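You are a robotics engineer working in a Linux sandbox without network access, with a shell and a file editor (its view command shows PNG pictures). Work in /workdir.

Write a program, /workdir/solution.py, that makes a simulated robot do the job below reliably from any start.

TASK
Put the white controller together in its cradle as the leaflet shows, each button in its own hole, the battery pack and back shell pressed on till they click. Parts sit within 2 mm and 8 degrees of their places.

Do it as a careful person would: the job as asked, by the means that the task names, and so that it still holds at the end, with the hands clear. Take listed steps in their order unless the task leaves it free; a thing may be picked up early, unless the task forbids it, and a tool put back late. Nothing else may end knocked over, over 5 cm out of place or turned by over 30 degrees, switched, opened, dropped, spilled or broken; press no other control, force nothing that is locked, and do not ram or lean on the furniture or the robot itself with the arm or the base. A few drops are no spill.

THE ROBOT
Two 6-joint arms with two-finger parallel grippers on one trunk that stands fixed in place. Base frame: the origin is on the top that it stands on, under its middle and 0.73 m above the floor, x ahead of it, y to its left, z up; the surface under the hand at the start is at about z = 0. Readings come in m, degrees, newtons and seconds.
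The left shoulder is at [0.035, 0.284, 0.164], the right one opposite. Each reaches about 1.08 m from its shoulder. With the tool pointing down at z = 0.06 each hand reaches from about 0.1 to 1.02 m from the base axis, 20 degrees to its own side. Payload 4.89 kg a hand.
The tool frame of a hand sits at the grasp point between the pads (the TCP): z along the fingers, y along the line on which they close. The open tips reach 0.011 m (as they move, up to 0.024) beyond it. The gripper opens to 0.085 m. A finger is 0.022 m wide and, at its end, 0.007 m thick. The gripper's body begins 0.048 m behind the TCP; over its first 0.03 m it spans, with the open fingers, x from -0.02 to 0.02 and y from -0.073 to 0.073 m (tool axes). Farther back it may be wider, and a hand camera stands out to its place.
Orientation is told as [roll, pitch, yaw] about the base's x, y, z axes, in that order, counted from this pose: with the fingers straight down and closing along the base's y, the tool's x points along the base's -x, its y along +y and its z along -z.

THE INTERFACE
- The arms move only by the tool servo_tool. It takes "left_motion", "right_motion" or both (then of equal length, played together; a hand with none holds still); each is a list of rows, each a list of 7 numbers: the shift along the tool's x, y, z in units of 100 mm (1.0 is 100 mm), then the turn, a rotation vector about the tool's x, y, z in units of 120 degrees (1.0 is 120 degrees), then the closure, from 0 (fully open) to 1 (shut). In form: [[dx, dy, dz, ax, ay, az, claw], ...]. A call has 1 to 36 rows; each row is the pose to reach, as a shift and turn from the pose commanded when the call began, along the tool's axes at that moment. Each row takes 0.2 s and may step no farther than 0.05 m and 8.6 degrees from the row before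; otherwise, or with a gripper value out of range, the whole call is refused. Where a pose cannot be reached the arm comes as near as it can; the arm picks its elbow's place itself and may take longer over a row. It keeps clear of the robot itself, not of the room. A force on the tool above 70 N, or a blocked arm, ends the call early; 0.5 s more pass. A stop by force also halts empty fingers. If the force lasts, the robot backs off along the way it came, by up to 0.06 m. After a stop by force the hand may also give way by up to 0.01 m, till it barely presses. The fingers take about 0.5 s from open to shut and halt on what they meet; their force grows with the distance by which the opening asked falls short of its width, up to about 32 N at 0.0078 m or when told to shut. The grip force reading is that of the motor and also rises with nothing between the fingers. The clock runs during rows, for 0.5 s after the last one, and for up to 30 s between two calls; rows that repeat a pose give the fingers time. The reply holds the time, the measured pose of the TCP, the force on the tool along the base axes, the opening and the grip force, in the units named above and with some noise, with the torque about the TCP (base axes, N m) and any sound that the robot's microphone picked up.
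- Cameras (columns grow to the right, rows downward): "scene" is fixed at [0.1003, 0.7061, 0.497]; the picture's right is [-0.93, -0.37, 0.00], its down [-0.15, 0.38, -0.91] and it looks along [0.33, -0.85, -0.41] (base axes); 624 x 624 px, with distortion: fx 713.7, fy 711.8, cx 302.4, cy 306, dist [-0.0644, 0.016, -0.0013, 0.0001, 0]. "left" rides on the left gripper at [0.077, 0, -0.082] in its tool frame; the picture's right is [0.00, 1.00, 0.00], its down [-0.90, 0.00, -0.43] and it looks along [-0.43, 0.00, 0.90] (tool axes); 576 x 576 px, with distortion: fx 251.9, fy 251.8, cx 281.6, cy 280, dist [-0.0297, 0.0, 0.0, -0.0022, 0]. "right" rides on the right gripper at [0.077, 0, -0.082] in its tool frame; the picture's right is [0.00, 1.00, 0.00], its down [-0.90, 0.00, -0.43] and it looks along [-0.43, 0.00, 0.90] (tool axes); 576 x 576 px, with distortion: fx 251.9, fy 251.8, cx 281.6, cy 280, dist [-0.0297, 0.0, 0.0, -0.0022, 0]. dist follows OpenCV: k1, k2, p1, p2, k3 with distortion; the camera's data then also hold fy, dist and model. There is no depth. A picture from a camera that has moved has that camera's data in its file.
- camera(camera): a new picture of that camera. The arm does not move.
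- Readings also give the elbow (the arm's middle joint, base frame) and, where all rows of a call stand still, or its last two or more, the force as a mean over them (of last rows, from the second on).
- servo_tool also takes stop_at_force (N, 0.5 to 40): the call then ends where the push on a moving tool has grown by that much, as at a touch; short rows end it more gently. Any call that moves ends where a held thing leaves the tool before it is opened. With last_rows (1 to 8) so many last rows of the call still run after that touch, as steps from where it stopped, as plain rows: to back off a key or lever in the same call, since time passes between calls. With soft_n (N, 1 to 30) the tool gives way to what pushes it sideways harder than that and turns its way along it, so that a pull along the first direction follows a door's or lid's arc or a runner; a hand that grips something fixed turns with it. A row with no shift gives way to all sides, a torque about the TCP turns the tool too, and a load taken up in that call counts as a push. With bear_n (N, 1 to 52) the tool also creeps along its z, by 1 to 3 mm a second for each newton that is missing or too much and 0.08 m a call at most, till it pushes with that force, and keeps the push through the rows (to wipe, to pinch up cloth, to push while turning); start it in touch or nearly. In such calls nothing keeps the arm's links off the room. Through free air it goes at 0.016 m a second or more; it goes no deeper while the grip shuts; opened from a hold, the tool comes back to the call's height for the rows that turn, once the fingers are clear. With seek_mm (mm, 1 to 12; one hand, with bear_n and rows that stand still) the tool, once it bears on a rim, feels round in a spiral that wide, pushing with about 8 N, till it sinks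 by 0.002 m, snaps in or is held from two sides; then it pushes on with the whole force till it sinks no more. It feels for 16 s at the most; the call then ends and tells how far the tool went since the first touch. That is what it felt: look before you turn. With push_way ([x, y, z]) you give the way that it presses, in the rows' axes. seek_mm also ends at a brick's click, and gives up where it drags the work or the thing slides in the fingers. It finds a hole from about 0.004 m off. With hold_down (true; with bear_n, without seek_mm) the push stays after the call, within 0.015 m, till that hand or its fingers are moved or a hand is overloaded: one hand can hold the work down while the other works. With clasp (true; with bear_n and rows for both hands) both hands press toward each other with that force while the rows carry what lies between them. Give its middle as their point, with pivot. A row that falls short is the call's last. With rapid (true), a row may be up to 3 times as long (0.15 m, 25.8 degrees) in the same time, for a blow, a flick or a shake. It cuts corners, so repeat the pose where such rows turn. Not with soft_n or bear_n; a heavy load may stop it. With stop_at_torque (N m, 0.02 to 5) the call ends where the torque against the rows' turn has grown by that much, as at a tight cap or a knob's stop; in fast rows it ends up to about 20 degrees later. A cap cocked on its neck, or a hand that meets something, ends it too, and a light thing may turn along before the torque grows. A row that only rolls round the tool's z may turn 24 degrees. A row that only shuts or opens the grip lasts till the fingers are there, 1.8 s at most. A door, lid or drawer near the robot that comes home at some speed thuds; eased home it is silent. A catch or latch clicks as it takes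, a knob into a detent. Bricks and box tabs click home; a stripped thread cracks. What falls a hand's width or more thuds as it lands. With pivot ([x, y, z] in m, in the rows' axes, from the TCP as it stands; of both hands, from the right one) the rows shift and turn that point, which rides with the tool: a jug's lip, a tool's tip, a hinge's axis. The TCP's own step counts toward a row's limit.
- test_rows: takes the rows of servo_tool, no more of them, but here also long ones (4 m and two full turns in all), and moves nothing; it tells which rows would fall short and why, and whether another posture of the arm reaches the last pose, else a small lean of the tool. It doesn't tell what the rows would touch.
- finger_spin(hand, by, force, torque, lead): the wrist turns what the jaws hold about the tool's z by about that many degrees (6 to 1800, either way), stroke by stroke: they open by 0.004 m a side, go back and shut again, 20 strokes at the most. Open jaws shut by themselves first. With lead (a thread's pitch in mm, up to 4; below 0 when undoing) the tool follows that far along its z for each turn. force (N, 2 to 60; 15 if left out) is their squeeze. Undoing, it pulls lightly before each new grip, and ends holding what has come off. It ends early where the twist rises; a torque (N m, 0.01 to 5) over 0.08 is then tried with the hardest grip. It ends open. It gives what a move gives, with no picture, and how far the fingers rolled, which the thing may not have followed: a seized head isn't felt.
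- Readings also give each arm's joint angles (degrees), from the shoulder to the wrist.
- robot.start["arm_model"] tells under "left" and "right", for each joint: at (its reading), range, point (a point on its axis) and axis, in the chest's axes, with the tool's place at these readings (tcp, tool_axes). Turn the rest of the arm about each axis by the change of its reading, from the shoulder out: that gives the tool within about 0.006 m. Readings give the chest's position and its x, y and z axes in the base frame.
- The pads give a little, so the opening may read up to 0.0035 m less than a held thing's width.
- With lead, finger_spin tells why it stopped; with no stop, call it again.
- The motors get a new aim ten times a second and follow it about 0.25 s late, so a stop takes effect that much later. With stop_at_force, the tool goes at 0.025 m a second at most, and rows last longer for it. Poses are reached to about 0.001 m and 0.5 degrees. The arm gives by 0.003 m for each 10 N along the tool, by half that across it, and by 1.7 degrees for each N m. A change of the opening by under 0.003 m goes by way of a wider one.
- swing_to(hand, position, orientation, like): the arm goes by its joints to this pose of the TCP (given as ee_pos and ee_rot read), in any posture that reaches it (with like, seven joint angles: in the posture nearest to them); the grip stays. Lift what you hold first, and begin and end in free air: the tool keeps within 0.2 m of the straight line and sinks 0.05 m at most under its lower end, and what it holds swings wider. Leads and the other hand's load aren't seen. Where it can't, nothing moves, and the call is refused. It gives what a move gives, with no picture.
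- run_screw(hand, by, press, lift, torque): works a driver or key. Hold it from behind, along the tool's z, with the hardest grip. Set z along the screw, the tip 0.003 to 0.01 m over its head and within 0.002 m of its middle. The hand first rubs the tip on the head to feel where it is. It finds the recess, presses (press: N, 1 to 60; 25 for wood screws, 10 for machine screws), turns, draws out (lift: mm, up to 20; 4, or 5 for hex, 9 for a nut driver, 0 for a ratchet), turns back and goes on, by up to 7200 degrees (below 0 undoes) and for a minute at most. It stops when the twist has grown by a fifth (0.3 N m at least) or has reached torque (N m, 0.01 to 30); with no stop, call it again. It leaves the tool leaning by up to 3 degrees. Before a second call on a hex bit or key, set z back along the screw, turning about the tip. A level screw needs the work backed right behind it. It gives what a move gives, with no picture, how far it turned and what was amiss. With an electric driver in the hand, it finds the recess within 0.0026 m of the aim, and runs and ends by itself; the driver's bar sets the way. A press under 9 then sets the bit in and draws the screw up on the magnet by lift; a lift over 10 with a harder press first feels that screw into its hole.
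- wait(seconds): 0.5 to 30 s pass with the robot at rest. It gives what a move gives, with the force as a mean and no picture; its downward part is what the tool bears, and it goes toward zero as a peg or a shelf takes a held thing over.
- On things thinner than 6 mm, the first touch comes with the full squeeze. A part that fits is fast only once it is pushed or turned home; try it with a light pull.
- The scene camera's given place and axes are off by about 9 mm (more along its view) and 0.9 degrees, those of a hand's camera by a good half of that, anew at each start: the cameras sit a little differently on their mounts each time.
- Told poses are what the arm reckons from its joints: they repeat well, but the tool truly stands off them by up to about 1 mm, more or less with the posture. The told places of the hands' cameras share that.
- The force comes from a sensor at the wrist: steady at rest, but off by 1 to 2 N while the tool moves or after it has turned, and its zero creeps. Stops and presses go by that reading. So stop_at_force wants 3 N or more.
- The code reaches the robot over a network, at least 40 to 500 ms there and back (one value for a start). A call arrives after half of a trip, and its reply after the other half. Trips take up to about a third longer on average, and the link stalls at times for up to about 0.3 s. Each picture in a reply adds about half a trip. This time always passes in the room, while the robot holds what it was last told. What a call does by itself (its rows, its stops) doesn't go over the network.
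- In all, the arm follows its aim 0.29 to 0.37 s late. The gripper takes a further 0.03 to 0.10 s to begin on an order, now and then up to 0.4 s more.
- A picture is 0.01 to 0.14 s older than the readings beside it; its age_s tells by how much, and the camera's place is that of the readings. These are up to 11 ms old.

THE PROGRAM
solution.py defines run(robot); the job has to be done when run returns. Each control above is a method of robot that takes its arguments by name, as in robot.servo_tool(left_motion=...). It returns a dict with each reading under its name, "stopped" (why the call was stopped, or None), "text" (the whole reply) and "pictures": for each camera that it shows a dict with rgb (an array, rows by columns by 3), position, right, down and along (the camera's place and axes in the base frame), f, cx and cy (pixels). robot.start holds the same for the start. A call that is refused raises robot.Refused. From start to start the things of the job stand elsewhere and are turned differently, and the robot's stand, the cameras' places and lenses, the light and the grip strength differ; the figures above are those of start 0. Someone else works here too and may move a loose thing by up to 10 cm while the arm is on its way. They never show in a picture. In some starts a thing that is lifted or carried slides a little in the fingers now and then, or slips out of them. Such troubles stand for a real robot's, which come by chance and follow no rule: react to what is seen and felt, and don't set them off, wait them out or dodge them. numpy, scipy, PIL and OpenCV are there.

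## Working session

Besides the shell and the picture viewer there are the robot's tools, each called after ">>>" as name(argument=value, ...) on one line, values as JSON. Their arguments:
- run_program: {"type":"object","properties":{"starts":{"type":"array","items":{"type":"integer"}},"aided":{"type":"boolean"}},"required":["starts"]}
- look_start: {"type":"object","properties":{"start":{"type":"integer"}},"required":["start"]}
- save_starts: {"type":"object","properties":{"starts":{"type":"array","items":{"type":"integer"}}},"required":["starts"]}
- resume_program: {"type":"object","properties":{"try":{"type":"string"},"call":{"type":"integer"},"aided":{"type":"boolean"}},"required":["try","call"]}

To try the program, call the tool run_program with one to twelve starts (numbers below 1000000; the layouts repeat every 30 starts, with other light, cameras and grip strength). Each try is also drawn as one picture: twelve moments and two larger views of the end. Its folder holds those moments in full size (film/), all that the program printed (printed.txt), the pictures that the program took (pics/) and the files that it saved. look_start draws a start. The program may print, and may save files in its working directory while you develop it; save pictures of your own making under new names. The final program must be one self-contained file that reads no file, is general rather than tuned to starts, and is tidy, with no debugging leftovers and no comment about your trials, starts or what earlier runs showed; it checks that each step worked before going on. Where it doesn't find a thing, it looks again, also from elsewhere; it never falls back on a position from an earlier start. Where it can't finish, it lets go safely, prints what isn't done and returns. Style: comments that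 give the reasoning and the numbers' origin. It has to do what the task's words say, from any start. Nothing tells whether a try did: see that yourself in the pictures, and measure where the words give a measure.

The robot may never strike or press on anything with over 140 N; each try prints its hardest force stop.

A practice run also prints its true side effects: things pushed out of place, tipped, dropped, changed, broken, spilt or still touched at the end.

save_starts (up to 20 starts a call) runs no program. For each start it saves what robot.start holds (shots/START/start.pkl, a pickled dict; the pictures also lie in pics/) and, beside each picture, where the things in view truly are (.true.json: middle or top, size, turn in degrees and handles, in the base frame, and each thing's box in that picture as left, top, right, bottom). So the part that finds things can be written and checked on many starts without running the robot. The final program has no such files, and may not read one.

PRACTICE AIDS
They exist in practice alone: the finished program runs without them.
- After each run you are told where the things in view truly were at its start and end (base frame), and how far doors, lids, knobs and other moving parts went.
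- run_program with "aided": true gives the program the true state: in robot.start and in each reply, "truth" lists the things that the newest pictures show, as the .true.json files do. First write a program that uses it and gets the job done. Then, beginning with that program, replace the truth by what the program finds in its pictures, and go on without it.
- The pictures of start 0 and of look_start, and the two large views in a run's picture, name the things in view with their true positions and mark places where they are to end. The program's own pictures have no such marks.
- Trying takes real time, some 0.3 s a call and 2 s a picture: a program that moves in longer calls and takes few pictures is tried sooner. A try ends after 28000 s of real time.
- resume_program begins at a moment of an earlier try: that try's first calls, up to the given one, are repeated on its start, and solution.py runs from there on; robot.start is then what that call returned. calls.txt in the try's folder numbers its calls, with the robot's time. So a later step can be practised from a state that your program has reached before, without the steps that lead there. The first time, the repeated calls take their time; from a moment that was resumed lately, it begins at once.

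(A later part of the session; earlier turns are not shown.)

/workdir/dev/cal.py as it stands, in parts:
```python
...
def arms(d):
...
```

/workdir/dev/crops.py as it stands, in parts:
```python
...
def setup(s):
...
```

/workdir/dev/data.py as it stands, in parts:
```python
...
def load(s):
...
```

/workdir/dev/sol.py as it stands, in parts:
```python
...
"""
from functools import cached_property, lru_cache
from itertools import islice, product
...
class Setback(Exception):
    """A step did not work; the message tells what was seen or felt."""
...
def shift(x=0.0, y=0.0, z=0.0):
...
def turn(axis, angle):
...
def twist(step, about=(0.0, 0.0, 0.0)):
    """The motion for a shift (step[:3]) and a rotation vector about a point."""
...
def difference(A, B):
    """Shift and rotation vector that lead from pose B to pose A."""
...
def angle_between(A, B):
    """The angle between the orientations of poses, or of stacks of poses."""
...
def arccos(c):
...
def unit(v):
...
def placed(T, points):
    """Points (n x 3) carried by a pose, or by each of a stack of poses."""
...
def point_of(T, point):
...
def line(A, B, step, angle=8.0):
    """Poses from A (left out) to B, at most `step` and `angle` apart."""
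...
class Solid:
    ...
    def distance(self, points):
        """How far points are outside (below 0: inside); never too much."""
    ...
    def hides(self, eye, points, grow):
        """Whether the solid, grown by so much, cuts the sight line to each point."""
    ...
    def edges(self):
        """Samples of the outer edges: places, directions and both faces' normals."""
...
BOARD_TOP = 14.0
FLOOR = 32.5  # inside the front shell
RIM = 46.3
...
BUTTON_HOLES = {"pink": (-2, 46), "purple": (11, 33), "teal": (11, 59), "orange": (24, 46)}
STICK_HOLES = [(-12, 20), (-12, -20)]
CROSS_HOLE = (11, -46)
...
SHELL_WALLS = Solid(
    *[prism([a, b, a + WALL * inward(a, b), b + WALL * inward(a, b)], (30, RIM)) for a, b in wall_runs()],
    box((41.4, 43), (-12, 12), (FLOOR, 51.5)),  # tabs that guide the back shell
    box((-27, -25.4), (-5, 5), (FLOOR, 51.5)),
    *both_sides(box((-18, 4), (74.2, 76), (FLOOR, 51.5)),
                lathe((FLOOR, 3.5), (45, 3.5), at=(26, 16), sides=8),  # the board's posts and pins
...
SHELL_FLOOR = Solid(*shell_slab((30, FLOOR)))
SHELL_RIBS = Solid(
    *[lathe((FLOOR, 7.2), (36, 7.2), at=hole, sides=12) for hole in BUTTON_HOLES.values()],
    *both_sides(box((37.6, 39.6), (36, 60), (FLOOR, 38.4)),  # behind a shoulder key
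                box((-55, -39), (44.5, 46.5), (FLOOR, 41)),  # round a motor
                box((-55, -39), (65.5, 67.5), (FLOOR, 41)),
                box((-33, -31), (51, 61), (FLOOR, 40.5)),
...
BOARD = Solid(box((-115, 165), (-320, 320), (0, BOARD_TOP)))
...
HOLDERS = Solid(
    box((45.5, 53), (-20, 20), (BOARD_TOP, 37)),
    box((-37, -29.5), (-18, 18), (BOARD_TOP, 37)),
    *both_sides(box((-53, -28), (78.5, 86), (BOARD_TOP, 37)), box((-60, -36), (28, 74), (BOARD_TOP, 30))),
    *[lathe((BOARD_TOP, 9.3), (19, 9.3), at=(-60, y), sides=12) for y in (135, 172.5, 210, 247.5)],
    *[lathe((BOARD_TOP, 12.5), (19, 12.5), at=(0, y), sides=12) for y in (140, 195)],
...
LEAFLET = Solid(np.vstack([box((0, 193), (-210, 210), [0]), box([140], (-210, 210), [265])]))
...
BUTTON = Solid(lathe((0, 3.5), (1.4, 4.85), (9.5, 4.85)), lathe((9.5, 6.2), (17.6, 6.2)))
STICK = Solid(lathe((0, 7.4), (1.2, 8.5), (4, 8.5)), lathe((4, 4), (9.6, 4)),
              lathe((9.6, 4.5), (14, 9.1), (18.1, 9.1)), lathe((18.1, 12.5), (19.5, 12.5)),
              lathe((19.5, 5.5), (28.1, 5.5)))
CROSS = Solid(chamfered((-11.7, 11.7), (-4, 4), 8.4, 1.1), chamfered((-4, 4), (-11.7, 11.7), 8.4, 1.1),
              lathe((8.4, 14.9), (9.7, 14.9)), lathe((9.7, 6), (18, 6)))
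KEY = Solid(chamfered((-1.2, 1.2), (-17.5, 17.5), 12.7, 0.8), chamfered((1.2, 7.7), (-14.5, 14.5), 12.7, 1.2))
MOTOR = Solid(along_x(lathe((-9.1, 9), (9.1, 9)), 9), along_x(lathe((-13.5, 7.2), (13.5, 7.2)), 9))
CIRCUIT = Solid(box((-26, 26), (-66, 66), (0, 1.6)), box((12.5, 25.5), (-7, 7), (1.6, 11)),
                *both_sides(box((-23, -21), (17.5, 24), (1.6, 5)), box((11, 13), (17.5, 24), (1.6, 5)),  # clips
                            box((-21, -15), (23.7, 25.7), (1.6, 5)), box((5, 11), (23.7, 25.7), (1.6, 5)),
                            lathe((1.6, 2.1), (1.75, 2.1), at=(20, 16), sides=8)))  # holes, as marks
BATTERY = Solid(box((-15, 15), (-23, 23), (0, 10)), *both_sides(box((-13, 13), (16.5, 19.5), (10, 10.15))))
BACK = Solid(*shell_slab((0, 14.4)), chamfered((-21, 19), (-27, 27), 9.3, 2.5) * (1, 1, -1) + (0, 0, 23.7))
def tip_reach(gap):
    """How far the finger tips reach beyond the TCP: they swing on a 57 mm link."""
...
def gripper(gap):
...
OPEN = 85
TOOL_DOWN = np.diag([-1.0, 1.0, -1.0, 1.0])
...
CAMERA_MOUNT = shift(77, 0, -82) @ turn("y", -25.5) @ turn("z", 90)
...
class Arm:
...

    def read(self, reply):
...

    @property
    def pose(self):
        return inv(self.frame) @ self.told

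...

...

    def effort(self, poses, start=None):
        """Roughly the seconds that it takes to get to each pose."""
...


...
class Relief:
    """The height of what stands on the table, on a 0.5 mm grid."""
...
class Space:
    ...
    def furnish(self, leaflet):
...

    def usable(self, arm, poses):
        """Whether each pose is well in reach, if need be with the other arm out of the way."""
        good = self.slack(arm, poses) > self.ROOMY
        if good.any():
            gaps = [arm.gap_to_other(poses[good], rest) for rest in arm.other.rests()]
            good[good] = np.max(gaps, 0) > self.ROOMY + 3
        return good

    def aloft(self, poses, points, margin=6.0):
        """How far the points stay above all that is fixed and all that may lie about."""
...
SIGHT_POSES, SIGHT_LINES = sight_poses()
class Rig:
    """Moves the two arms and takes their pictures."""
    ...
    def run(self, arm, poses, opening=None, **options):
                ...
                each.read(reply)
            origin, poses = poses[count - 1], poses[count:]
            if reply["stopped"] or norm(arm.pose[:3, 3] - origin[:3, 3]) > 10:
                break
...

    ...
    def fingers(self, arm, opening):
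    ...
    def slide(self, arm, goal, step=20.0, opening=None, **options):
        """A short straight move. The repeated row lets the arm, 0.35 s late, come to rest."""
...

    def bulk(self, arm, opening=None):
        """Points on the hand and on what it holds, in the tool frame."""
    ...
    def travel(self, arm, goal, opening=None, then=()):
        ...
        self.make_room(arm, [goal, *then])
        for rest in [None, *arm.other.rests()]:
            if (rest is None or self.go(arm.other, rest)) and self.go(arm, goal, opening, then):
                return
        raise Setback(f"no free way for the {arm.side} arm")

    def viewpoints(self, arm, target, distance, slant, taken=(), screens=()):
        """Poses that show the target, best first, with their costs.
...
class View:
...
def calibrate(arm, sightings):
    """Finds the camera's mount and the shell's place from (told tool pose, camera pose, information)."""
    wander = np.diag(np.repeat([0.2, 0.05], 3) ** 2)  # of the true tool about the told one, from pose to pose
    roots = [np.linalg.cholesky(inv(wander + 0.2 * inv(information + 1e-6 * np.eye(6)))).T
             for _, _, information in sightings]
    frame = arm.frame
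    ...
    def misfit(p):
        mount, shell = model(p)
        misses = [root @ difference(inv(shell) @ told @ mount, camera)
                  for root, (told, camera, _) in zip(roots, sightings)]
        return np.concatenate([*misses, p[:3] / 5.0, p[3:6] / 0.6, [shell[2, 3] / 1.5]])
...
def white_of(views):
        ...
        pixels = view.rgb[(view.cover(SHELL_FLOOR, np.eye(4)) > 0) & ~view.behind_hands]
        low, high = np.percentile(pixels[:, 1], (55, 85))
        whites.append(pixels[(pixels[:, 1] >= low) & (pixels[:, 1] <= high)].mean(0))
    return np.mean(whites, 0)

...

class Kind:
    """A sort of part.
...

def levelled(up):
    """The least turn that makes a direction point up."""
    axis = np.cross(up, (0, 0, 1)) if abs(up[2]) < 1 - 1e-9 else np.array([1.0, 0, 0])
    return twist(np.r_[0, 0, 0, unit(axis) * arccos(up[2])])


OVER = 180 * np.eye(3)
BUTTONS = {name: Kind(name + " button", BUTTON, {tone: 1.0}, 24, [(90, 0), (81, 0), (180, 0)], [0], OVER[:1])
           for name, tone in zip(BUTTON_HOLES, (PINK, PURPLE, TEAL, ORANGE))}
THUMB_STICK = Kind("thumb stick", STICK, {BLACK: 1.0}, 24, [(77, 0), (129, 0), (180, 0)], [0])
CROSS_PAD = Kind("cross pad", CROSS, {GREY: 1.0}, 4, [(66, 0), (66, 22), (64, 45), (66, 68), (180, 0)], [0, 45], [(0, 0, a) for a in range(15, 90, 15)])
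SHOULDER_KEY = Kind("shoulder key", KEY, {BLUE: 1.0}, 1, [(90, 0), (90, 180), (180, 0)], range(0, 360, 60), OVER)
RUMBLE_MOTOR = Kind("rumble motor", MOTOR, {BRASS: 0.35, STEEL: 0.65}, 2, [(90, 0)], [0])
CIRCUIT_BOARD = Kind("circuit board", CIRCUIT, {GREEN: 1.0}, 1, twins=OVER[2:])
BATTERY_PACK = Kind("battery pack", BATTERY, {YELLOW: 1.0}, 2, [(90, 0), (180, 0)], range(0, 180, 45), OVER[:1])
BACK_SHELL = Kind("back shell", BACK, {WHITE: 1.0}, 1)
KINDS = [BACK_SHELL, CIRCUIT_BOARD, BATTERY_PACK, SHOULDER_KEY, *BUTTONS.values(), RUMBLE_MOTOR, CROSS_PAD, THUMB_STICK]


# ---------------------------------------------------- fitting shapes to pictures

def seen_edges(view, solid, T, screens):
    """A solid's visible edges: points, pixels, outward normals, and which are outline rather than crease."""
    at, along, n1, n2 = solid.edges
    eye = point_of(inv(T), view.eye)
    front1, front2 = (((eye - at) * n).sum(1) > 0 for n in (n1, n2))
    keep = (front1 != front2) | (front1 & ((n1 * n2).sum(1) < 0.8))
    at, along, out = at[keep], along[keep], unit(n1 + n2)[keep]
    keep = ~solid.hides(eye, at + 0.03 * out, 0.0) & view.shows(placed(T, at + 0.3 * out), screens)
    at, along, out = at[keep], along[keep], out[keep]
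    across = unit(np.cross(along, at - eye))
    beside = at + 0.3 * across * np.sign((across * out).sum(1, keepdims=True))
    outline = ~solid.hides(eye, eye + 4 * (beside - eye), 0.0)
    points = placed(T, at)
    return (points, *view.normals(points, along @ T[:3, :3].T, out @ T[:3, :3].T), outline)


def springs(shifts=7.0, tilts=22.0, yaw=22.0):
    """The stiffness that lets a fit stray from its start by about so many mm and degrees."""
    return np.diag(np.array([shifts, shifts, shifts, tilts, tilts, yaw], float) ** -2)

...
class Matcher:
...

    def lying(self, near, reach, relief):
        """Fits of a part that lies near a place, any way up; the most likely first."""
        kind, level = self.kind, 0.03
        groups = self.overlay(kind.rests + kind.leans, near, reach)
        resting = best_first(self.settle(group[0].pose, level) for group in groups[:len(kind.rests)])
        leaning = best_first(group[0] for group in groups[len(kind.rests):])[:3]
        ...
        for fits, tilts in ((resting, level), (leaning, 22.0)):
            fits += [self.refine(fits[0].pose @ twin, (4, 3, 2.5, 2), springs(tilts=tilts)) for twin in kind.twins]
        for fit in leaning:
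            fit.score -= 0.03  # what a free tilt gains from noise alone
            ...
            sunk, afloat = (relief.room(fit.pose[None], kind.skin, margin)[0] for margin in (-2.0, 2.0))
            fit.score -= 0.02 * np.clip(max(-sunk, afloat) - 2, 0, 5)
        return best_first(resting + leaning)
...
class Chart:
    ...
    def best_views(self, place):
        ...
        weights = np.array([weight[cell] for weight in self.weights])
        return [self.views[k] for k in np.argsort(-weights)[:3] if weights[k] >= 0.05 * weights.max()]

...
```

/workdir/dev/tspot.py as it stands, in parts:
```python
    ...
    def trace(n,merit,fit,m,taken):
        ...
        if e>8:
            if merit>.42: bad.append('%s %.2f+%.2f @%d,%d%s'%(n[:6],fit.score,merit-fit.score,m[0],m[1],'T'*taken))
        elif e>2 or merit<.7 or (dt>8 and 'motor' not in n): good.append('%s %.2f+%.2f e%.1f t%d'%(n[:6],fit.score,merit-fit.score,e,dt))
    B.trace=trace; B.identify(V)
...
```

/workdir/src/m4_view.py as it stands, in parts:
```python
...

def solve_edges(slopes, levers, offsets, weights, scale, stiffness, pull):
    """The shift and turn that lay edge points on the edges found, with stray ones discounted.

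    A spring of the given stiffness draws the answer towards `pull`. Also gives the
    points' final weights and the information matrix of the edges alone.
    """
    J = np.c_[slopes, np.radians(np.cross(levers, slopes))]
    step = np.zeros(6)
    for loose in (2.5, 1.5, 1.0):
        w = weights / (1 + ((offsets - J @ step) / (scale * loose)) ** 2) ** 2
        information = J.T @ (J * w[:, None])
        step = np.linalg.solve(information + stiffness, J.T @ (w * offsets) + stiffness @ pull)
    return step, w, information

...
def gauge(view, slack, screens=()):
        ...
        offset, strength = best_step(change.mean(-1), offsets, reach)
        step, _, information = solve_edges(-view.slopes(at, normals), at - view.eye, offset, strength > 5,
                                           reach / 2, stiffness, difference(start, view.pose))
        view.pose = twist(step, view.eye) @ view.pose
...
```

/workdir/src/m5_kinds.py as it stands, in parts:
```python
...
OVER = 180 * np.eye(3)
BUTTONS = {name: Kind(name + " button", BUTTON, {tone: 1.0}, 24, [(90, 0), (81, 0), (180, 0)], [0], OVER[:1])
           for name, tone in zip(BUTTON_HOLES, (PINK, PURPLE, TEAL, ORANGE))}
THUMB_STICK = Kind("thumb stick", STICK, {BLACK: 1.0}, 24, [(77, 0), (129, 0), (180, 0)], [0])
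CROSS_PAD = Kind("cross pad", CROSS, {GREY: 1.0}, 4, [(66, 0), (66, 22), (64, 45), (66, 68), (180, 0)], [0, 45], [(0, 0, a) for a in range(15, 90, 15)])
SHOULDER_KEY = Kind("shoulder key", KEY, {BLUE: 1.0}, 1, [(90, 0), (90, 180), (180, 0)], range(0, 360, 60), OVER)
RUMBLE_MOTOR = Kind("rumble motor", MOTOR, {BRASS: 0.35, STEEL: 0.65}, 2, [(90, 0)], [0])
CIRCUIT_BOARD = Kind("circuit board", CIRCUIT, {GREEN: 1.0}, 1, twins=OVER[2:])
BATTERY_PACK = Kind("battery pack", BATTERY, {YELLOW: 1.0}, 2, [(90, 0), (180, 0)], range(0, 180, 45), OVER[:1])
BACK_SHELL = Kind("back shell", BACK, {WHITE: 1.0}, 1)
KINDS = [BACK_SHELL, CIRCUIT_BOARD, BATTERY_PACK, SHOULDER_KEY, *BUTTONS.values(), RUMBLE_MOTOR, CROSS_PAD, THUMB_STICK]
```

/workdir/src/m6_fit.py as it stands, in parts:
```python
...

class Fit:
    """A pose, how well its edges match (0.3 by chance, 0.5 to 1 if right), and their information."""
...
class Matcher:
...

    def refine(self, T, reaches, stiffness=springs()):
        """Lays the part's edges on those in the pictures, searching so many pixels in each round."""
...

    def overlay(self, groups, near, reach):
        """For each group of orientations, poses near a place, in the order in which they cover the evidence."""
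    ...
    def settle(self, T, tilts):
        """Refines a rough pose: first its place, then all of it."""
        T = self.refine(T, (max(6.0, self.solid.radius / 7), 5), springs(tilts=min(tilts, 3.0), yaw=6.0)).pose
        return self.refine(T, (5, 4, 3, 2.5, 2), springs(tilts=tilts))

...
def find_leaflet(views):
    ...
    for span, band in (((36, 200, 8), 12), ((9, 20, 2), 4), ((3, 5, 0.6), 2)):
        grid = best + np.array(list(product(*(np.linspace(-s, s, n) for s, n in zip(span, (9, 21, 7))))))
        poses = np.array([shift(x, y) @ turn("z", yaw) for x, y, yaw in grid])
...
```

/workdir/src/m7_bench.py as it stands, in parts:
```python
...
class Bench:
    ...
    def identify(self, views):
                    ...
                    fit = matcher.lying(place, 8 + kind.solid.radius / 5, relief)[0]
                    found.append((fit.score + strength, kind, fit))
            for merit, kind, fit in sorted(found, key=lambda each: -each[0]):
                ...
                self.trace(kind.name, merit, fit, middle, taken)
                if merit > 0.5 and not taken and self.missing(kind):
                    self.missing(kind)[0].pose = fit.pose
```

```bash
cd /workdir/src && python - <<'E'
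s=open('m6_fit.py').read()
a=s.index('    def refine('); b=s.index('    def overlay(')
s=s[:a]+'''    def _edges(self, T, reach):
        """For the edge points of all views: how their pixels move with the pose, and the steps found across them."""
        rows = []
        for view, evidence in zip(self.views, self.evidence):
            points, pixels, normals, outline = seen_edges(view, self.solid, T, self.screens)
            if len(points):
                change, offsets = steps_across(view.rgb, pixels, normals, reach)
                inside, outside = (sample(evidence, pixels[:, None] + normals[:, None] * (offsets + side)[:, None])
                                   for side in (-2.5, 2.5))
                suits = np.where(outline[:, None], np.clip(0.3 + 0.45 * inside - 0.25 * outside, 0.05, 1), 0.5)
                strength = np.tanh(norm(change @ self.CONTRAST.T, axis=-1) / 40)
                moves = pixel_moves(view.slopes(points, normals), points - point_of(T, self.solid.middle))
                rows.append((moves, strength, suits, outline))
        return rows and (offsets, *(np.concatenate(column) for column in zip(*rows)))

    def refine(self, T, reaches, stiffness=springs()):
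        """Lays the part's edges on those in the pictures, searching so many pixels in each round."""
        start, fit = T @ shift(*self.solid.middle), Fit(T)
        for reach in reaches:
            if not (edges := self._edges(T, reach)):
                return Fit(T)
            offsets, moves, strength, suits, outline = edges
            offset, peak = best_step(strength, offsets, reach, suits)
            weights = np.tanh(peak * 8) * (0.5 + 0.5 * outline)
            now = T @ shift(*self.solid.middle)
            step, information = solve_edges(moves, offset, weights, reach / 2, stiffness, difference(start, now))
            T = twist(step, now[:3, 3]) @ T
            # Creases are often faint, so they only add what they score above chance.
            matched = weights * np.exp(-(offset / 0.9) ** 2) - 0.1 * ~outline
            fit = Fit(T, matched.sum() / (outline.sum() + 5), information)
        return fit

    def shuffle(self, T, steps):
        """The pose after that of the steps (shift and turn about its middle) which meets most edges."""
        if not (edges := self._edges(T, 30)):
            return T
        offsets, moves, strength, suits, outline = edges
        met = cv2.blur(np.tanh(strength * suits * 4) * (0.4 + 0.6 * outline[:, None]), (5, 1))
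        columns = np.clip(np.rint((steps @ moves.T - offsets[0]) * 2).astype(int), 0, len(offsets) - 1)
        return twist(steps[met[np.arange(len(met)), columns].sum(1).argmax()], point_of(T, self.solid.middle)) @ T

    def agreement(self, T):
        """From 0 to 1, how far the part's colours are there where this pose puts it."""
        points = placed(T, self.kind.skin[::3])
        pixels = [view.project(points)[view.shows(points, self.screens)].astype(int) for view in self.views]
        shares = [sum(view.likeness(tone)[p[:, 1], p[:, 0]].sum() for view, p in zip(self.views, pixels)) / share
                  for tone, share in self.kind.colours.items()]
        return min(1.0, min(shares) / (1 + sum(map(len, pixels))))

'''+s[b:]
s=s.replace('''        T = self.refine(T, (max(6.0, self.solid.radius / 7), 5), springs(tilts=min(tilts, 3.0), yaw=6.0)).pose
        return self.refine(T, (5, 4, 3, 2.5, 2), springs(tilts=tilts))''','''        far = self.solid.radius / 3
        T = self.shuffle(T, spread((far, 9), (far, 9), (min(far, 8), 5), 0, 0, (8, 5)))
        T = self.refine(T, (5, 4), springs(tilts=min(tilts, 3.0), yaw=6.0)).pose
        return self.refine(T, (4, 3, 2.5, 2), springs(tilts=tilts))''')
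s=s.replace('''class Fit:''','''def spread(*axes):
    """All combinations of values along some axes, each given as (span to either side, count) or as 0."""
    return np.array(list(product(*(np.linspace(-axis[0], *axis) if axis else [0.0] for axis in axes))))


class Fit:''')
s=s.replace("grid = best + np.array(list(product(*(np.linspace(-s, s, n) for s, n in zip(span, (9, 21, 7))))))","grid = best + spread(*zip(span, (9, 21, 7)))")
open('m6_fit.py','w').write(s)
s=open('m4_view.py').read()
s=s.replace('''def solve_edges(slopes, levers, offsets, weights, scale, stiffness, pull):''','''def pixel_moves(slopes, levers):
    """Pixels along each edge point's normal for a mm of shift and a degree of turn."""
    return np.c_[slopes, np.radians(np.cross(levers, slopes))]


def solve_edges(moves, offsets, weights, scale, stiffness, pull):''')
s=s.replace('''Also gives the
    points' final weights and the information matrix of the edges alone.
    """
    J = np.c_[slopes, np.radians(np.cross(levers, slopes))]
''','''Also gives the
    information matrix of the edges alone.
    """
''').replace("offsets - J @ step","offsets - moves @ step").replace("J.T @ (J * w","moves.T @ (moves * w").replace("J.T @ (w *","moves.T @ (w *").replace("return step, w, information","return step, information")
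s=s.replace('''        step, _, information = solve_edges(-view.slopes(at, normals), at - view.eye, offset, strength > 5,
                                           reach / 2, stiffness, difference(start, view.pose))''','''        step, information = solve_edges(pixel_moves(-view.slopes(at, normals), at - view.eye), offset, strength > 5,
                                        reach / 2, stiffness, difference(start, view.pose))''')
open('m4_view.py','w').write(s)
s=open('m7_bench.py').read()
s=s.replace("found.append((fit.score + strength, kind, fit))","found.append((fit.score * matcher.agreement(fit.pose) ** 0.5, kind, fit))").replace("merit > 0.5","merit > 0.3")
open('m7_bench.py','w').write(s)
s=open('m5_kinds.py').read()
s=s.replace("{GREEN: 1.0}","{GREEN: 0.6}").replace("{tone: 1.0}","{tone: 0.8}").replace("{YELLOW: 1.0}","{YELLOW: 0.8}").replace("{BRASS: 0.35, STEEL: 0.65}","{BRASS: 0.3, STEEL: 0.45}").replace("{BLACK: 1.0}","{BLACK: 0.9}").replace("{GREY: 1.0}","{GREY: 0.9}").replace("{BLUE: 1.0}","{BLUE: 0.8}").replace("{WHITE: 1.0}","{WHITE: 0.9}")
open('m5_kinds.py','w').write(s)
E
cd ../dev; ./build.sh; export OMP_NUM_THREADS=1; sed -i 's/merit>.42/merit>.3/; s/merit<.7 /merit<.5 /; s/merit-fit.score/merit/g; s/e>2 or/e>3 or/; s/dt>8 and/170>dt>8 and/' tspot.py; (python tspot.py 0 1 2 3 4 > d1.txt 2>&1 &); python tspot.py 10 11 12 13 16 18; cat d1.txt; python data.py 1 survey; python -c "
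from crops import *
for s,n in ((1,'teal button'),(13,'pink button'),(13,'cross pad')):
    d,A=setup(s); print([point_of(inv(A['left'].frame),np.array(t['centre'])*1000) for t in d['truth'][n]])"
```

```text
10 18s missing [] 
  weak: ['rumble 0.86+0.68 e6.6 t151'] 
  false: ['circui 0.36+0.36 @103,0', 'pink b 0.88+0.51 @-136,289', 'cross  0.49+0.44 @59,332T', 'thumb  0.45+0.42 @-229,-397', 'cross  0.39+0.35 @31,182T']
11 17s missing [] 
  weak: ['rumble 0.62+0.49 e0.7 t0', 'rumble 0.62+0.49 e0.7 t0'] 
  false: ['thumb  0.49+0.49 @-242,399', 'cross  0.46+0.44 @-241,403', 'cross  0.36+0.31 @162,147T', 'cross  0.35+0.30 @-1,350T']
12 18s missing [] 
  weak: ['rumble 0.88+0.68 e4.1 t178', 'rumble 0.85+0.66 e4.4 t172'] 
  false: ['circui 0.44+0.41 @120,0', 'batter 0.87+0.50 @64,-113', 'pink b 0.87+0.36 @183,-2', 'cross  0.78+0.78 @94,106', 'rumble 1.29+0.68 @69,-116', 'rumble 1.32+0.56 @71,-119T', 'cross  0.42+0.36 @36,310T', 'thumb  0.30+0.30 @-135,400']
13 16s missing [] 
  weak: [] 
  false: ['pink b 0.66+0.66 @-134,258', 'pink b 0.84+0.40 @175,177', 'teal b 0.51+0.36 @-65,-22T', 'cross  0.86+0.86 @-139,166', 'cross  0.35+0.32 @-124,-54T']
16 21s missing [] 
  weak: ['orange 0.54+0.47 e0.8 t5', 'rumble 0.69+0.51 e3.0 t0', 'rumble 0.64+0.49 e2.1 t6', 'thumb  0.54+0.45 e1.0 t0'] 
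  false: ['pink b 0.72+0.37 @-156,-168', 'teal b 0.55+0.35 @-58,-91T', 'cross  0.40+0.37 @30,236T']
18 27s missing [] 
  weak: ['rumble 0.77+0.56 e3.8 t0', 'rumble 0.78+0.56 e3.9 t0', 'thumb  0.65+0.44 e0.3 t0'] 
  false: ['teal b 0.67+0.37 @133,-266T', 'thumb  0.36+0.36 @-301,13', 'cross  0.36+0.36 @-277,3', 'cross  0.36+0.33 @79,261']
0 18s missing [] 
  weak: ['rumble 0.83+0.45 e0.7 t0'] 
  false: ['purple 0.83+0.31 @-147,37T', 'teal b 0.50+0.35 @146,-146T', 'cross  0.53+0.40 @-131,208T', 'cross  0.40+0.38 @161,244T']
1 17s missing [] 
  weak: ['circui 0.63+0.56 e5.1 t8', 'pink b 0.66+0.66 e1.5 t8', 'rumble 0.57+0.38 e0.9 t0', 'rumble 0.57+0.38 e0.8 t0'] 
  false: ['teal b 0.65+0.37 @53,96T', 'cross  0.37+0.34 @-60,309T', 'cross  0.38+0.32 @-142,246T', 'thumb  0.32+0.32 @-295,-41']
2 17s missing [] 
  weak: ['circui 0.50+0.48 e5.4 t3', 'rumble 0.60+0.48 e1.6 t0', 'rumble 0.60+0.48 e1.6 t0', 'thumb  0.40+0.32 e1.5 t102'] 
  false: ['teal b 0.69+0.51 @-73,-7T', 'thumb  0.44+0.44 @-232,401', 'cross  0.44+0.43 @-231,397T', 'thumb  0.54+0.37 @175,164T', 'cross  0.39+0.36 @-155,68T']
3 17s missing [] 
  weak: ['circui 0.53+0.53 e5.7 t10', 'rumble 0.69+0.50 e0.7 t124', 'rumble 0.68+0.50 e0.7 t124', 'rumble 0.59+0.41 e0.4 t0'] 
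  false: ['pink b 0.64+0.35 @-147,200', 'cross  0.35+0.31 @-101,-80T']
4 22s missing [] 
  weak: ['rumble 0.79+0.46 e4.9 t0'] 
  false: ['back s 0.43+0.43 @-106,-340', 'pink b 0.93+0.47 @-146,295', 'teal b 0.62+0.42 @152,-172T', 'rumble 0.69+0.42 @185,35T', 'cross  0.45+0.38 @-127,-71T', 'cross  0.40+0.35 @-134,17T', 'cross  0.33+0.32 @-311,-50']
[array([102.89,  86.07,  23.08])]
[array([-134.63,  251.76,    8.52])]
[array([ 46.1 , 340.31,   8.52])]
```

```bash
cd /workdir/src && python - <<'E'
s=open('m5_kinds.py').read()
a=s.index('class Kind:')
s=s[:a]+'''def levelled(up):
    """The least turn that makes a direction point up."""
    axis = np.cross(up, (0, 0, 1)) if abs(up[2]) < 1 - 1e-9 else np.array([1.0, 0, 0])
    return twist(np.r_[0, 0, 0, unit(axis) * arccos(up[2])])


def spread(*axes):
    """All combinations of values along some axes, each given as (span to either side, count) or as 0."""
    return np.array(list(product(*(np.linspace(-axis[0], *axis) if axis else [0.0] for axis in axes))))


def pinch(axis, middle, size):
    """Two opposite faces that the pads can take, as the box between them; a round piece's faces are lines."""
    R = {"x": turn("z", 90), "y": np.eye(4), "z": turn("x", 90)}[axis]
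    return shift(*middle) @ R, abs(np.array(size) @ R[:3, :3])


class Grip:
    """One pinch, taken from one direction: tool poses in the part's frame, deeper or more aside, and their costs."""

    def __init__(self, width, tools, costs):
        self.width, self.tools, self.costs = width, tools, costs


def within_pad(points, width):
    """How far points of the tool frame lie inside the pads' outline, whose corners are rounded by 4 mm."""
    out = np.stack([abs(points[..., 0]) - 7, points[..., 2] - tip_reach(width) + 4], -1)
    return 4 - norm(np.maximum(out, 0), axis=-1) - np.minimum(out.max(-1), 0)


@dataclass(eq=False)
class Kind:
    """A sort of part."""

    name: str
    solid: Solid
    colours: dict  # each with the share of the part's picture that it takes up
    pinches: list
    seats: list
    entry: float  # how far above its seat it meets its guides
    drop: float  # from how far above its seat the guides take it home
    turns: int = 1  # in how many turns about its z it is the same
    axis: int = None  # the axis about which it is round
    rests: tuple = ()  # (tilt, side) of each way in which it lies on a flat top, besides upright
    sides: tuple = ()  # to which sides it may lean on an edge, by any angle
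    twins: tuple = ()  # rotation vectors after which it looks much the same
    clicks: bool = False

    def all_round(self, tilt, side, step=15):
        span = 360 if tilt % 180 else 360 // self.turns
        return np.array([turn("z", yaw) @ turn("y", tilt) @ turn("z", side) for yaw in range(0, span, step)])

    @cached_property
    def resting(self):
        return [self.all_round(*rest) for rest in [(0, 0), *self.rests]]

    @cached_property
    def leaning(self):
        return [self.all_round(tilt, side) for tilt in (25, 55, 110, 150) for side in self.sides]

    @cached_property
    def alike(self):
        return np.array([turn("z", 360 * k / self.turns) for k in range(self.turns)])

    @cached_property
    def skin(self):
        return self.solid.skin(np.clip(self.solid.radius / 12, 1.5, 4.0))

    def middle(self, T):
        return point_of(T, self.solid.middle)

    def apart(self, A, B):
        """The distance and the angle between two poses, as far as its shape tells them apart."""
        if self.axis is None:
            angle = angle_between(A @ self.alike, B).min()
        else:
            angle = arccos((A @ self.alike)[:, :3, self.axis] @ B[:3, self.axis]).min()
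        return norm(self.middle(A) - self.middle(B)), angle

    @cached_property
    def grips(self):
        grips = []
        for (frame, (wide, width, high)), swing, half in product(self.pinches, range(0, 360, 15), (0, 180)):
            offsets = spread((16, 9), 0, (6, 13))
            tools = frame @ turn("y", swing) @ turn("z", half) @ shift(z=-tip_reach(width))
            tools = np.array([tools @ shift(*offset) for offset in offsets])
            faces = placed(inv(tools) @ frame, spread((wide / 2, 9), 0, (high / 2, 9)))
            hold = within_pad(faces, width).max(1)
            skin = placed(inv(tools), self.skin)
            fouled = ((abs(skin[..., 1]) > width / 2 + 0.6) & (within_pad(skin, width) > -0.7)).any(1)
            costs = 0.8 * np.maximum(0, 5.5 - hold) ** 1.3 + 0.05 * hold + 0.1 * abs(offsets[:, 0])
            good = [k for k in np.argsort(costs) if hold[k] > 1.9 and not fouled[k]]
            if good:
                grips.append(Grip(width, tools[good], costs[good]))
        return grips


OVER = ((180, 0, 0), (0, 180, 0), (0, 0, 180))
BUTTONS = [Kind(name + " button", BUTTON, {tone: 0.8},
                [pinch("y", (0, 0, 13.6), (0, 12.4, 8)), pinch("y", (0, 0, 5.4), (0, 9.7, 8))],
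                [shift(*hole, 26.5)], entry=9.5, drop=4, turns=24, axis=2,
                rests=((90, 0), (81, 0), (180, 0)), sides=(0,), twins=OVER[:1])
           for (name, hole), tone in zip(BUTTON_HOLES.items(), (PINK, PURPLE, TEAL, ORANGE))]
THUMB_STICK = Kind("thumb stick", STICK, {BLACK: 0.9},
                   [pinch("y", (0, 0, 23.8), (0, 11, 8.6)), pinch("y", (0, 0, 2.6), (0, 17, 2.8))],
                   [shift(*hole, 16.3) for hole in STICK_HOLES], entry=18, drop=4, turns=24, axis=2,
                   rests=((77, 0), (129, 0), (180, 0)), sides=(0,))
CROSS_PAD = Kind("cross pad", CROSS, {GREY: 0.9},
                 [(turn("z", yaw) @ frame, size) for frame, size in [pinch("y", (0, 0, 13.8), (0, 12, 8.3))]
                  for yaw in (0, 22.5, 45, 67.5)] + [pinch("y", (0, 0, 4.7), (8, 23.4, 7.3))],
                 [shift(*CROSS_HOLE, 26.7)], entry=8.5, drop=3, turns=4,
                 rests=((66, 0), (64, 45), (180, 0)), sides=(0, 45), twins=[(0, 0, a) for a in range(15, 90, 15)])
SHOULDER_KEY = Kind("shoulder key", KEY, {BLUE: 0.8},
                    [pinch("x", (3.25, 0, 6.9), (8.9, 29, 11.5)), pinch("z", (3.2, 0, 6.35), (7, 27, 12.7)),
                     pinch("y", (0, 0, 6.7), (2.4, 35, 12)), pinch("y", (4.5, 0, 6.9), (6.5, 29, 11.5))],
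                    [shift(41.3, y, FLOOR) for y in (48, -48)], entry=14, drop=3,
                    rests=((90, 0), (90, 180), (180, 0)), sides=range(0, 360, 60), twins=OVER)
RUMBLE_MOTOR = Kind("rumble motor", MOTOR, {BRASS: 0.3, STEEL: 0.45},
                    [pinch("y", (0, 0, 9), (18, 18, 0)), pinch("x", (0, 0, 9), (27, 10, 10))],
                    [shift(-47, y, FLOOR) for y in (56, -56)], entry=8, drop=4.5, turns=2, axis=0,
                    rests=((90, 0),), sides=(0,))
CIRCUIT_BOARD = Kind("circuit board", CIRCUIT, {GREEN: 0.6},
                     [pinch("x", (19, 0, 6.3), (13, 14, 9.4))],  # taken the other way it would droop
                     [shift(6, 0, 45)], entry=7, drop=2, twins=OVER[2:])
BATTERY_PACK = Kind("battery pack", BATTERY, {YELLOW: 0.8},
                    [pinch("y", (0, 0, 5), (30, 46, 10)), pinch("x", (0, 0, 5), (30, 46, 10))],
                    [shift(1, 0, 46.6)], entry=3.5, drop=1, turns=2,
                    rests=((90, 0), (180, 0)), sides=range(0, 180, 45), twins=OVER[:1], clicks=True)
BACK_SHELL = Kind("back shell", BACK, {WHITE: 0.9},
                  [pinch("x", (-1, 0, 17.8), (40, 54, 6.8)), pinch("y", (-1, 0, 17.8), (40, 54, 6.8))],
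                  [shift(0, 0, RIM)], entry=5.5, drop=2, clicks=True)
# Steps 2 to 7 of the leaflet; step 1, the front shell in the cradle, is done.
STEPS = [BUTTONS, [THUMB_STICK, CROSS_PAD], [SHOULDER_KEY, RUMBLE_MOTOR], [CIRCUIT_BOARD], [BATTERY_PACK], [BACK_SHELL]]
'''
open('m5_kinds.py','w').write(s)
s=open('m0_head.py').read()
s=s.replace("from functools","from dataclasses import dataclass\nfrom functools")
open('m0_head.py','w').write(s)
s=open('m6_fit.py').read()
a=s.index('def spread'); b=s.index('class Fit:'); s=s[:a]+s[b:]
s=s.replace("kind.rests + kind.leans","kind.resting + kind.leaning").replace("len(kind.rests)","len(kind.resting)")
s=s.replace('''            fits += [self.refine(fits[0].pose @ twin, (4, 3, 2.5, 2), springs(tilts=tilts)) for twin in kind.twins]
''','''            fits += self.twins(fits[0].pose, springs(tilts=tilts))
''').replace('''    def lying(''','''    def twins(self, T, stiffness):
        return [self.refine(T @ twist(np.r_[0.0, 0, 0, twin], self.solid.middle), (4, 3, 2.5, 2), stiffness)
                for twin in self.kind.twins]

    def lying(''').replace("- 2, 0, 5)","- 2, 0, 12)").replace("0.05 * weights.max()","0.02 * weights.max()")
open('m6_fit.py','w').write(s)
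s=open('m3_move.py').read()
s=s.replace('''    def bulk(self''','''    def lower(self, arm, goal, slow=3.0, force=5.0):
        """Down to a pose under a force stop, gently for the last mm; gives how far above it the hand ended."""
        near = shift(z=np.clip(arm.pose[2, 3] - goal[2, 3] - 1, 0, slow)) @ goal
        self.run(arm, [*line(arm.pose, near, 5.0), *line(near, goal, 1.2), goal], stop_at_force=force)
        trace('lower', difference(arm.pose, goal), arm.force)
        return arm.pose[2, 3] - goal[2, 3]

    def above(self, arm, pose, opening=None):
        """The pose, raised until the hand and its load are in free air."""
        return shift(z=max(0.0, 1.5 - self.space.aloft(pose[None], self.bulk(arm, opening))[0])) @ pose

    def rise(self, arm):
        """Straight up into free air, slowly at first."""
        top = self.above(arm, arm.pose)
        height = top[2, 3] - arm.pose[2, 3]
        if height > 2:
            clear = shift(z=min(9.0, height - 1)) @ arm.pose
            self.run(arm, [*line(arm.pose, clear, 3.0), *line(clear, top, 12.0)])

    def bulk(self''')
a=s.index('    def viewpoints')
s=s[:a]+'''    def viewpoints(self, arm, targets, distance, slant, taken=(), screens=(), beside=False):
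        """Poses that show some points, best first, with their costs.

        The sight line should be `slant` from the vertical, well apart from those already taken and not
        cut by screens. With `beside`, the other arm has to stay where it is.
        """
        fit = abs(arccos(SIGHT_LINES[:, 2]) - slant) / 12
        for outward in taken:
            fit = fit + np.maximum(0, 55 - arccos(SIGHT_LINES @ outward)) / 7
        poses, costs = [], []
        for factor in (1.0, 1.2, 1.45, 1.75, 2.1):
            T = SIGHT_POSES.copy()
            T[:, :3, 3] += targets.mean(0) + SIGHT_LINES * distance * factor
            poses.append(T)
            costs.append(fit + 5 * np.log(factor) + 0.5 * np.nan_to_num(arm.effort(T), nan=99.0))
        poses, costs = np.concatenate(poses), np.concatenate(costs)
        points, good = self.bulk(arm, OPEN), []
        for batch in np.array_split(np.argsort(costs), 60)[:40]:
            if len(good) > 3 and costs[batch[0]] > costs[good].min():
                break
            batch = batch[self.space.aloft(poses[batch], points, 10.0) > 1]
            batch = batch[self.space.usable(arm, poses[batch], [arm.other.pose] if beside else None)]
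            if len(batch):
                eyes = point_of(poses[batch], CAMERA_MOUNT[:3, 3])
                for target in targets:
                    hidden = [solid.hides(point_of(inv(T), target), placed(inv(T), eyes), grow) for solid, T, grow in screens]
                    costs[batch] += 9 / len(targets) * np.any(hidden, 0)
                good += batch.tolist()
        good = sorted(good, key=lambda k: costs[k])
        return poses[good], costs[good]
'''
s=s.replace('''            origin, poses = poses[count - 1], poses[count:]
''','''            trace_reply(arm, reply)
            if arm.load is not None and arm.opening == 0 and arm.gap < 3:
                raise Setback(f"the {arm.load.kind.name} has left the fingers")
            origin, poses = poses[count - 1], poses[count:]
''')
open('m3_move.py','w').write(s)
s=open('m2_kin.py').read()
s=s.replace('''    def usable(self, arm, poses):
        """Whether each pose is well in reach, if need be with the other arm out of the way."""''','''    def usable(self, arm, poses, others=None):
        """Whether each pose is well in reach, with the other arm in one of the given poses or at rest."""''').replace("for rest in arm.other.rests()]\n            good[good]","for rest in others or arm.other.rests()]\n            good[good]")
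open('m2_kin.py','w').write(s)
E
cat > m7_bench.py <<'E'


# --------------------------------------------------------------- what lies where

class Part:
    def __init__(self, kind):
        self.kind = kind
        self.pose = None  # None while it is in a hand or has to be looked for
        self.in_hand = None  # its pose in the tool frame
        self.seat = None  # the number of the seat that it was seen to sit in
        self.last_seen = None

    @property
    def middle(self):
        return self.kind.middle(self.pose)

    def lose(self, place):
        self.pose = self.in_hand = self.seat = None
        self.last_seen = place


class Bench:
    """Keeps track of the parts, by looking."""

    # Large and gaudy parts are told first; those that could be taken for one another compete.
    RIVALS = [[BACK_SHELL], [CIRCUIT_BOARD], [SHOULDER_KEY], BUTTONS, [BATTERY_PACK, RUMBLE_MOTOR, CROSS_PAD, THUMB_STICK]]
    # Where the left camera is aimed, to see the work board and what is round it, and then the rest of the bench.
    NEAR = [(130, 90), (130, 300), (-70, 300), (-100, 110)]
    FAR = [(-130, 30), (-170, 200), (-80, 420), (100, 440), (250, 330), (170, 180), (0, 170), (0, 20)]

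    def __init__(self, rig):
        self.rig, self.space = rig, rig.space
        self.parts = [Part(kind) for step in STEPS for kind in step for _ in kind.seats]
        self.barren = []  # (kind, place) where a close look found no such part
        self.overview = []

    def bodies(self, but=None):
        return [(part.kind.solid, part.pose) for part in self.parts if part is not but and part.pose is not None]

    def relief(self, but=None):
        return Relief(self.bodies(but), self.space.fixed)

    def screens(self, but=None):
        fixed = [(solid, np.eye(4), -0.3) for solid in (BOARD, HOLDERS, SHELL_FLOOR, SHELL_RIBS, SHELL_WALLS)]
        return fixed + [(LEAFLET, self.space.leaflet, -1.0)] + [(solid, T, 0.0) for solid, T in self.bodies(but)]

    def missing(self, kind):
        return [part for part in self.parts if part.kind is kind and part.pose is None and part.in_hand is None]

    def snap(self, arm):
        view = View(arm, self.rig.robot.camera(camera=arm.side)["pictures"][arm.side])
        trace_view(view, self)
        if self.space.leaflet is not None:
            view.backdrop = backdrop(view, self.space.leaflet)
        return view

    def gauged(self, view):
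        """The view with its camera placed by the shell's edges, which takes out the arm's own error."""
        held = [(arm.load.kind.solid, arm.pose @ arm.load.in_hand, 3.0) for arm in self.rig.arms if arm.load]
        share, _ = gauge(view, 1.0, held + [(solid, T, 1.0) for solid, T in self.bodies()])
        trace('gauged', view.arm.side, share, point_of(view.pose @ inv(inv(view.arm.frame) @ view.told @ view.arm.mount), (0, 0, 45)) - (0, 0, 45))
        if share < 0.6:
            view.reckon()
        return view

    def look(self, arms, targets, distance, slant, views=(), screens=(), beside=False):
        """A picture of some points by the better placed of these arms, from another side than the given views."""
        targets = np.atleast_2d(targets).astype(float)
        taken = [unit(view.eye - targets.mean(0)) for view in views]
        options = []
        for arm in arms:
            poses, costs = self.rig.viewpoints(arm, targets, distance, slant, taken, screens, beside)
            options += [(cost + arm.foreign(targets[0]), arm, T) for T, cost in list(zip(poses, costs))[:16:4]]
        for _, arm, T in sorted(options, key=lambda option: option[0]):
            if self.rig.go(arm, T, OPEN) if beside else self.rig.travel(arm, T, OPEN):
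                return self.snap(arm)
        raise Setback("no camera can be brought to look at ({:.0f}, {:.0f})".format(*targets[0]))

    def take_bearings(self):
        """Finds the shell, calibrates both cameras on it, and finds the leaflet and the parts."""
        rig = self.rig
        for arm in rig.arms:
            rig.slide(arm, shift(z=max(0, 340 - arm.pose[2, 3])) @ arm.pose, 40)  # above the 265 mm leaflet
        for aside, lean in ((210, 10), (150, 20), (280, 20), (210, 0)):
            for arm in rig.arms:
                rig.travel(arm, arm.mirror @ shift(300, -aside, 340) @ arm.mirror @ turn("y", lean) @ TOOL_DOWN)
                rig.slide(arm, shift(z=-70) @ arm.pose, 40)
            first = [self.snap(arm) for arm in rig.arms]
            share, frame = max(map(spot_shell, first), key=lambda found: found[0])
            if share > 0.62:  # 0.8 of the edges fit on the shell, 0.4 on anything else
                break
        else:
            raise Setback("the front shell is not to be seen")
        for view in first:
            view.arm.frame = frame
            view.reckon()
            view.arm.white = white_of([view])
        self.space.furnish(find_leaflet(first) @ shift(-12))  # nearer, by what the uncalibrated cameras may err
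        for arm in rig.arms:
            views, sightings = [], []
            for slant in (10, 58, 58, 58, 35, 45, 20):
                views.append(self.look([arm], (-10, 0, 40), 145, slant, views))
                share, information = gauge(views[-1], 24.0)
                if share > 0.7:
                    sightings.append((views[-1], information))
                    misfit = calibrate(arm, sightings)
                    trace('calib', arm.side, share, misfit, arm.frame[:3, 3])
                    if len(sightings) >= 4:
                        break
            else:
                raise Setback(f"the {arm.side} camera could not be calibrated on the shell")
            arm.white = white_of([view for view, _ in sightings])
        self.overview = self.sweep(self.NEAR) + [view.renewed() for view in first]
        self.space.furnish(find_leaflet(self.overview))
        for view in self.overview:
            view.backdrop = backdrop(view, self.space.leaflet)
        self.identify(self.overview)

    def sweep(self, places, slant=12):
        return [self.look([arm], (x, -y * arm.mirror[1, 1], 10), 250, slant)
                for arm in self.rig.arms[::-1] for x, y in places]

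    def identify(self, views):
        """Gives the missing parts their poses, as far as these views show them."""
        chart = Chart(views, self.space.fixed)
        feet = [point_of(inv(arm.frame) @ arm.mirror, share * arm.shoulder) for arm in self.rig.arms for share in (0, 1)]
        for kinds in self.RIVALS:
            relief, found = self.relief(), []
            for kind in filter(self.missing, kinds):
                free = relief.under(chart.points) == self.space.fixed.under(chart.points)
                free &= chart.points[..., 0] > feet[0][0]  # behind the robot's feet the table ends
                for place, radius in [*zip(feet, (75, 82) * 2), *((place, 15) for each, place in self.barren if each is kind)]:
                    free &= norm((chart.points - place)[..., :2], axis=-1) > radius
                for _, place in islice(chart.spots(kind, free), 2 * len(self.missing(kind)) + 2):
                    matcher = Matcher(kind, chart.best_views(place), self.screens())
                    fit = matcher.lying(place, 8 + kind.solid.radius / 5, relief)[0]
                    found.append((fit.score * matcher.agreement(fit.pose) ** 0.5, kind, fit.pose))
            for merit, kind, pose in sorted(found, key=lambda each: -each[0]):
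                taken = any(solid.distance(point_of(inv(T), kind.middle(pose))) < 2 for solid, T in self.bodies())
                if merit > 0.3 and not taken and self.missing(kind):
                    self.missing(kind)[0].pose = pose
                    trace_part('identified %.2f' % merit, kind, pose, self)

    def search(self, part):
        """Looks for a missing part: round where it was last seen, then all over the bench, then from other sides."""
        def around(offsets):
            return [self.look(self.rig.arms, (*(part.last_seen[:2] + offset), 15), 230, 15) for offset in offsets]

        rounds = [lambda: self.sweep(self.NEAR), lambda: self.sweep(self.FAR), lambda: self.sweep(self.NEAR + self.FAR, 40)]
        if part.last_seen is not None:
            rounds = [lambda: around([(0, 0)]), lambda: around([(70, 0), (-50, 70), (-50, -70)]), *rounds]
        for views in rounds:
            self.identify(views())
            if part.pose is not None:
                return
        self.barren.clear()
        raise Setback(f"the {part.kind.name} is nowhere to be seen")

    def measure(self, part):
        """Finds a part's pose exactly, with close pictures until one way of lying clearly fits best."""
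        if part.pose is None:
            self.search(part)
        kind, views, screens, relief = part.kind, [], self.screens(part), self.relief(part)
        targets = placed(part.pose, kind.solid.middle + 0.3 * np.ptp(kind.solid.corners, axis=0) * spread(*[(1, 2)] * 3))
        # The cross pad's arms show only from low down, under its disc.
        for slant in (62, 62, 62, 30) if kind is CROSS_PAD else (45, 45, 20, 55):
            views.append(self.look(self.rig.arms, targets, 75 + kind.solid.radius, slant, views, screens))
            if norm(part.middle[:2]) < 110:
                self.gauged(views[-1])
            if len(views) > 1:
                best, *others = Matcher(kind, views, screens).lying(part.middle, 8 + kind.solid.radius / 8, relief)
                rival = max([fit.score for fit in others if kind.apart(fit.pose, best.pose)[1] > 12], default=0)
                agreement = Matcher(kind, views[-1:], screens).agreement(best.pose)
                trace_part('measured %d score %.2f rival %.2f agree %.2f' % (len(views), best.score, rival, agreement), kind, best.pose, self)
                if agreement < 0.1 or best.score > max(0.55, rival + 0.04):
                    break
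        if agreement < 0.3 or best.score < 0.45:
            self.barren.append((kind, part.middle))
            part.lose(part.middle)
            raise Setback(f"the {kind.name} is not where it was seen")
        part.pose = best.pose
        if kind is RUMBLE_MOTOR:
            part.pose = part.pose @ twist(np.r_[0, 0, 0, np.degrees(np.arctan2(-part.pose[2, 1], part.pose[2, 2])), 0, 0], kind.solid.middle)

    def measure_held(self, arm):
        """Measures the part in a hand with that hand's camera and the other's."""
        part, kind = arm.load, arm.load.kind
        guess = arm.pose @ part.in_hand
        views = [self.snap(arm)]
        low = placed(guess, kind.solid.middle * (1, 1, 0.5) + spread((3, 2), (3, 2), 0))
        views.append(self.look([arm.other], low, 130 + kind.solid.radius / 2, 58, views, views[0].hand_screens()[:1], beside=True))
        if norm(guess[:2, 3]) < 110:
            views = [self.gauged(view) for view in views]
        matcher = Matcher(kind, views)
        # Between the pads a part can only slide along them and swivel.
        axes = np.kron(np.eye(2), arm.pose[:3, :3])
        stiffness = axes @ np.diag(np.array([5.0, 1.0, 5.0, 0.5, 10.0, 10.0 if kind is CROSS_PAD else 0.5]) ** -2) @ axes.T
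        slid = matcher.shuffle(guess, spread((6, 9), 0, (6, 9), 0, (24, 9), 0) @ axes.T)
        fits = best_first(matcher.refine(T, (4, 3, 2.5, 2, 2), stiffness) for T in (guess, slid))
        if kind is CROSS_PAD:
            fits[0].score += 0.02
            fits = best_first(fits + matcher.twins(fits[0].pose, stiffness))
        trace('held', kind.name, [round(f.score, 2) for f in fits], 'doubt %.2f' % fits[0].doubt, 'moved', difference(fits[0].pose @ shift(*kind.solid.middle), guess @ shift(*kind.solid.middle)) @ axes, 'gap %.1f' % arm.gap)
        trace_part('held', kind, fits[0].pose, self)
        if fits[0].score < 0.42:
            raise Setback(f"the {kind.name} cannot be made out in the fingers")
        part.in_hand = inv(arm.pose) @ fits[0].pose

    def check(self, part, pose, arm):
        """Looks whether a part that was let go lies where it was put."""
        kind = part.kind
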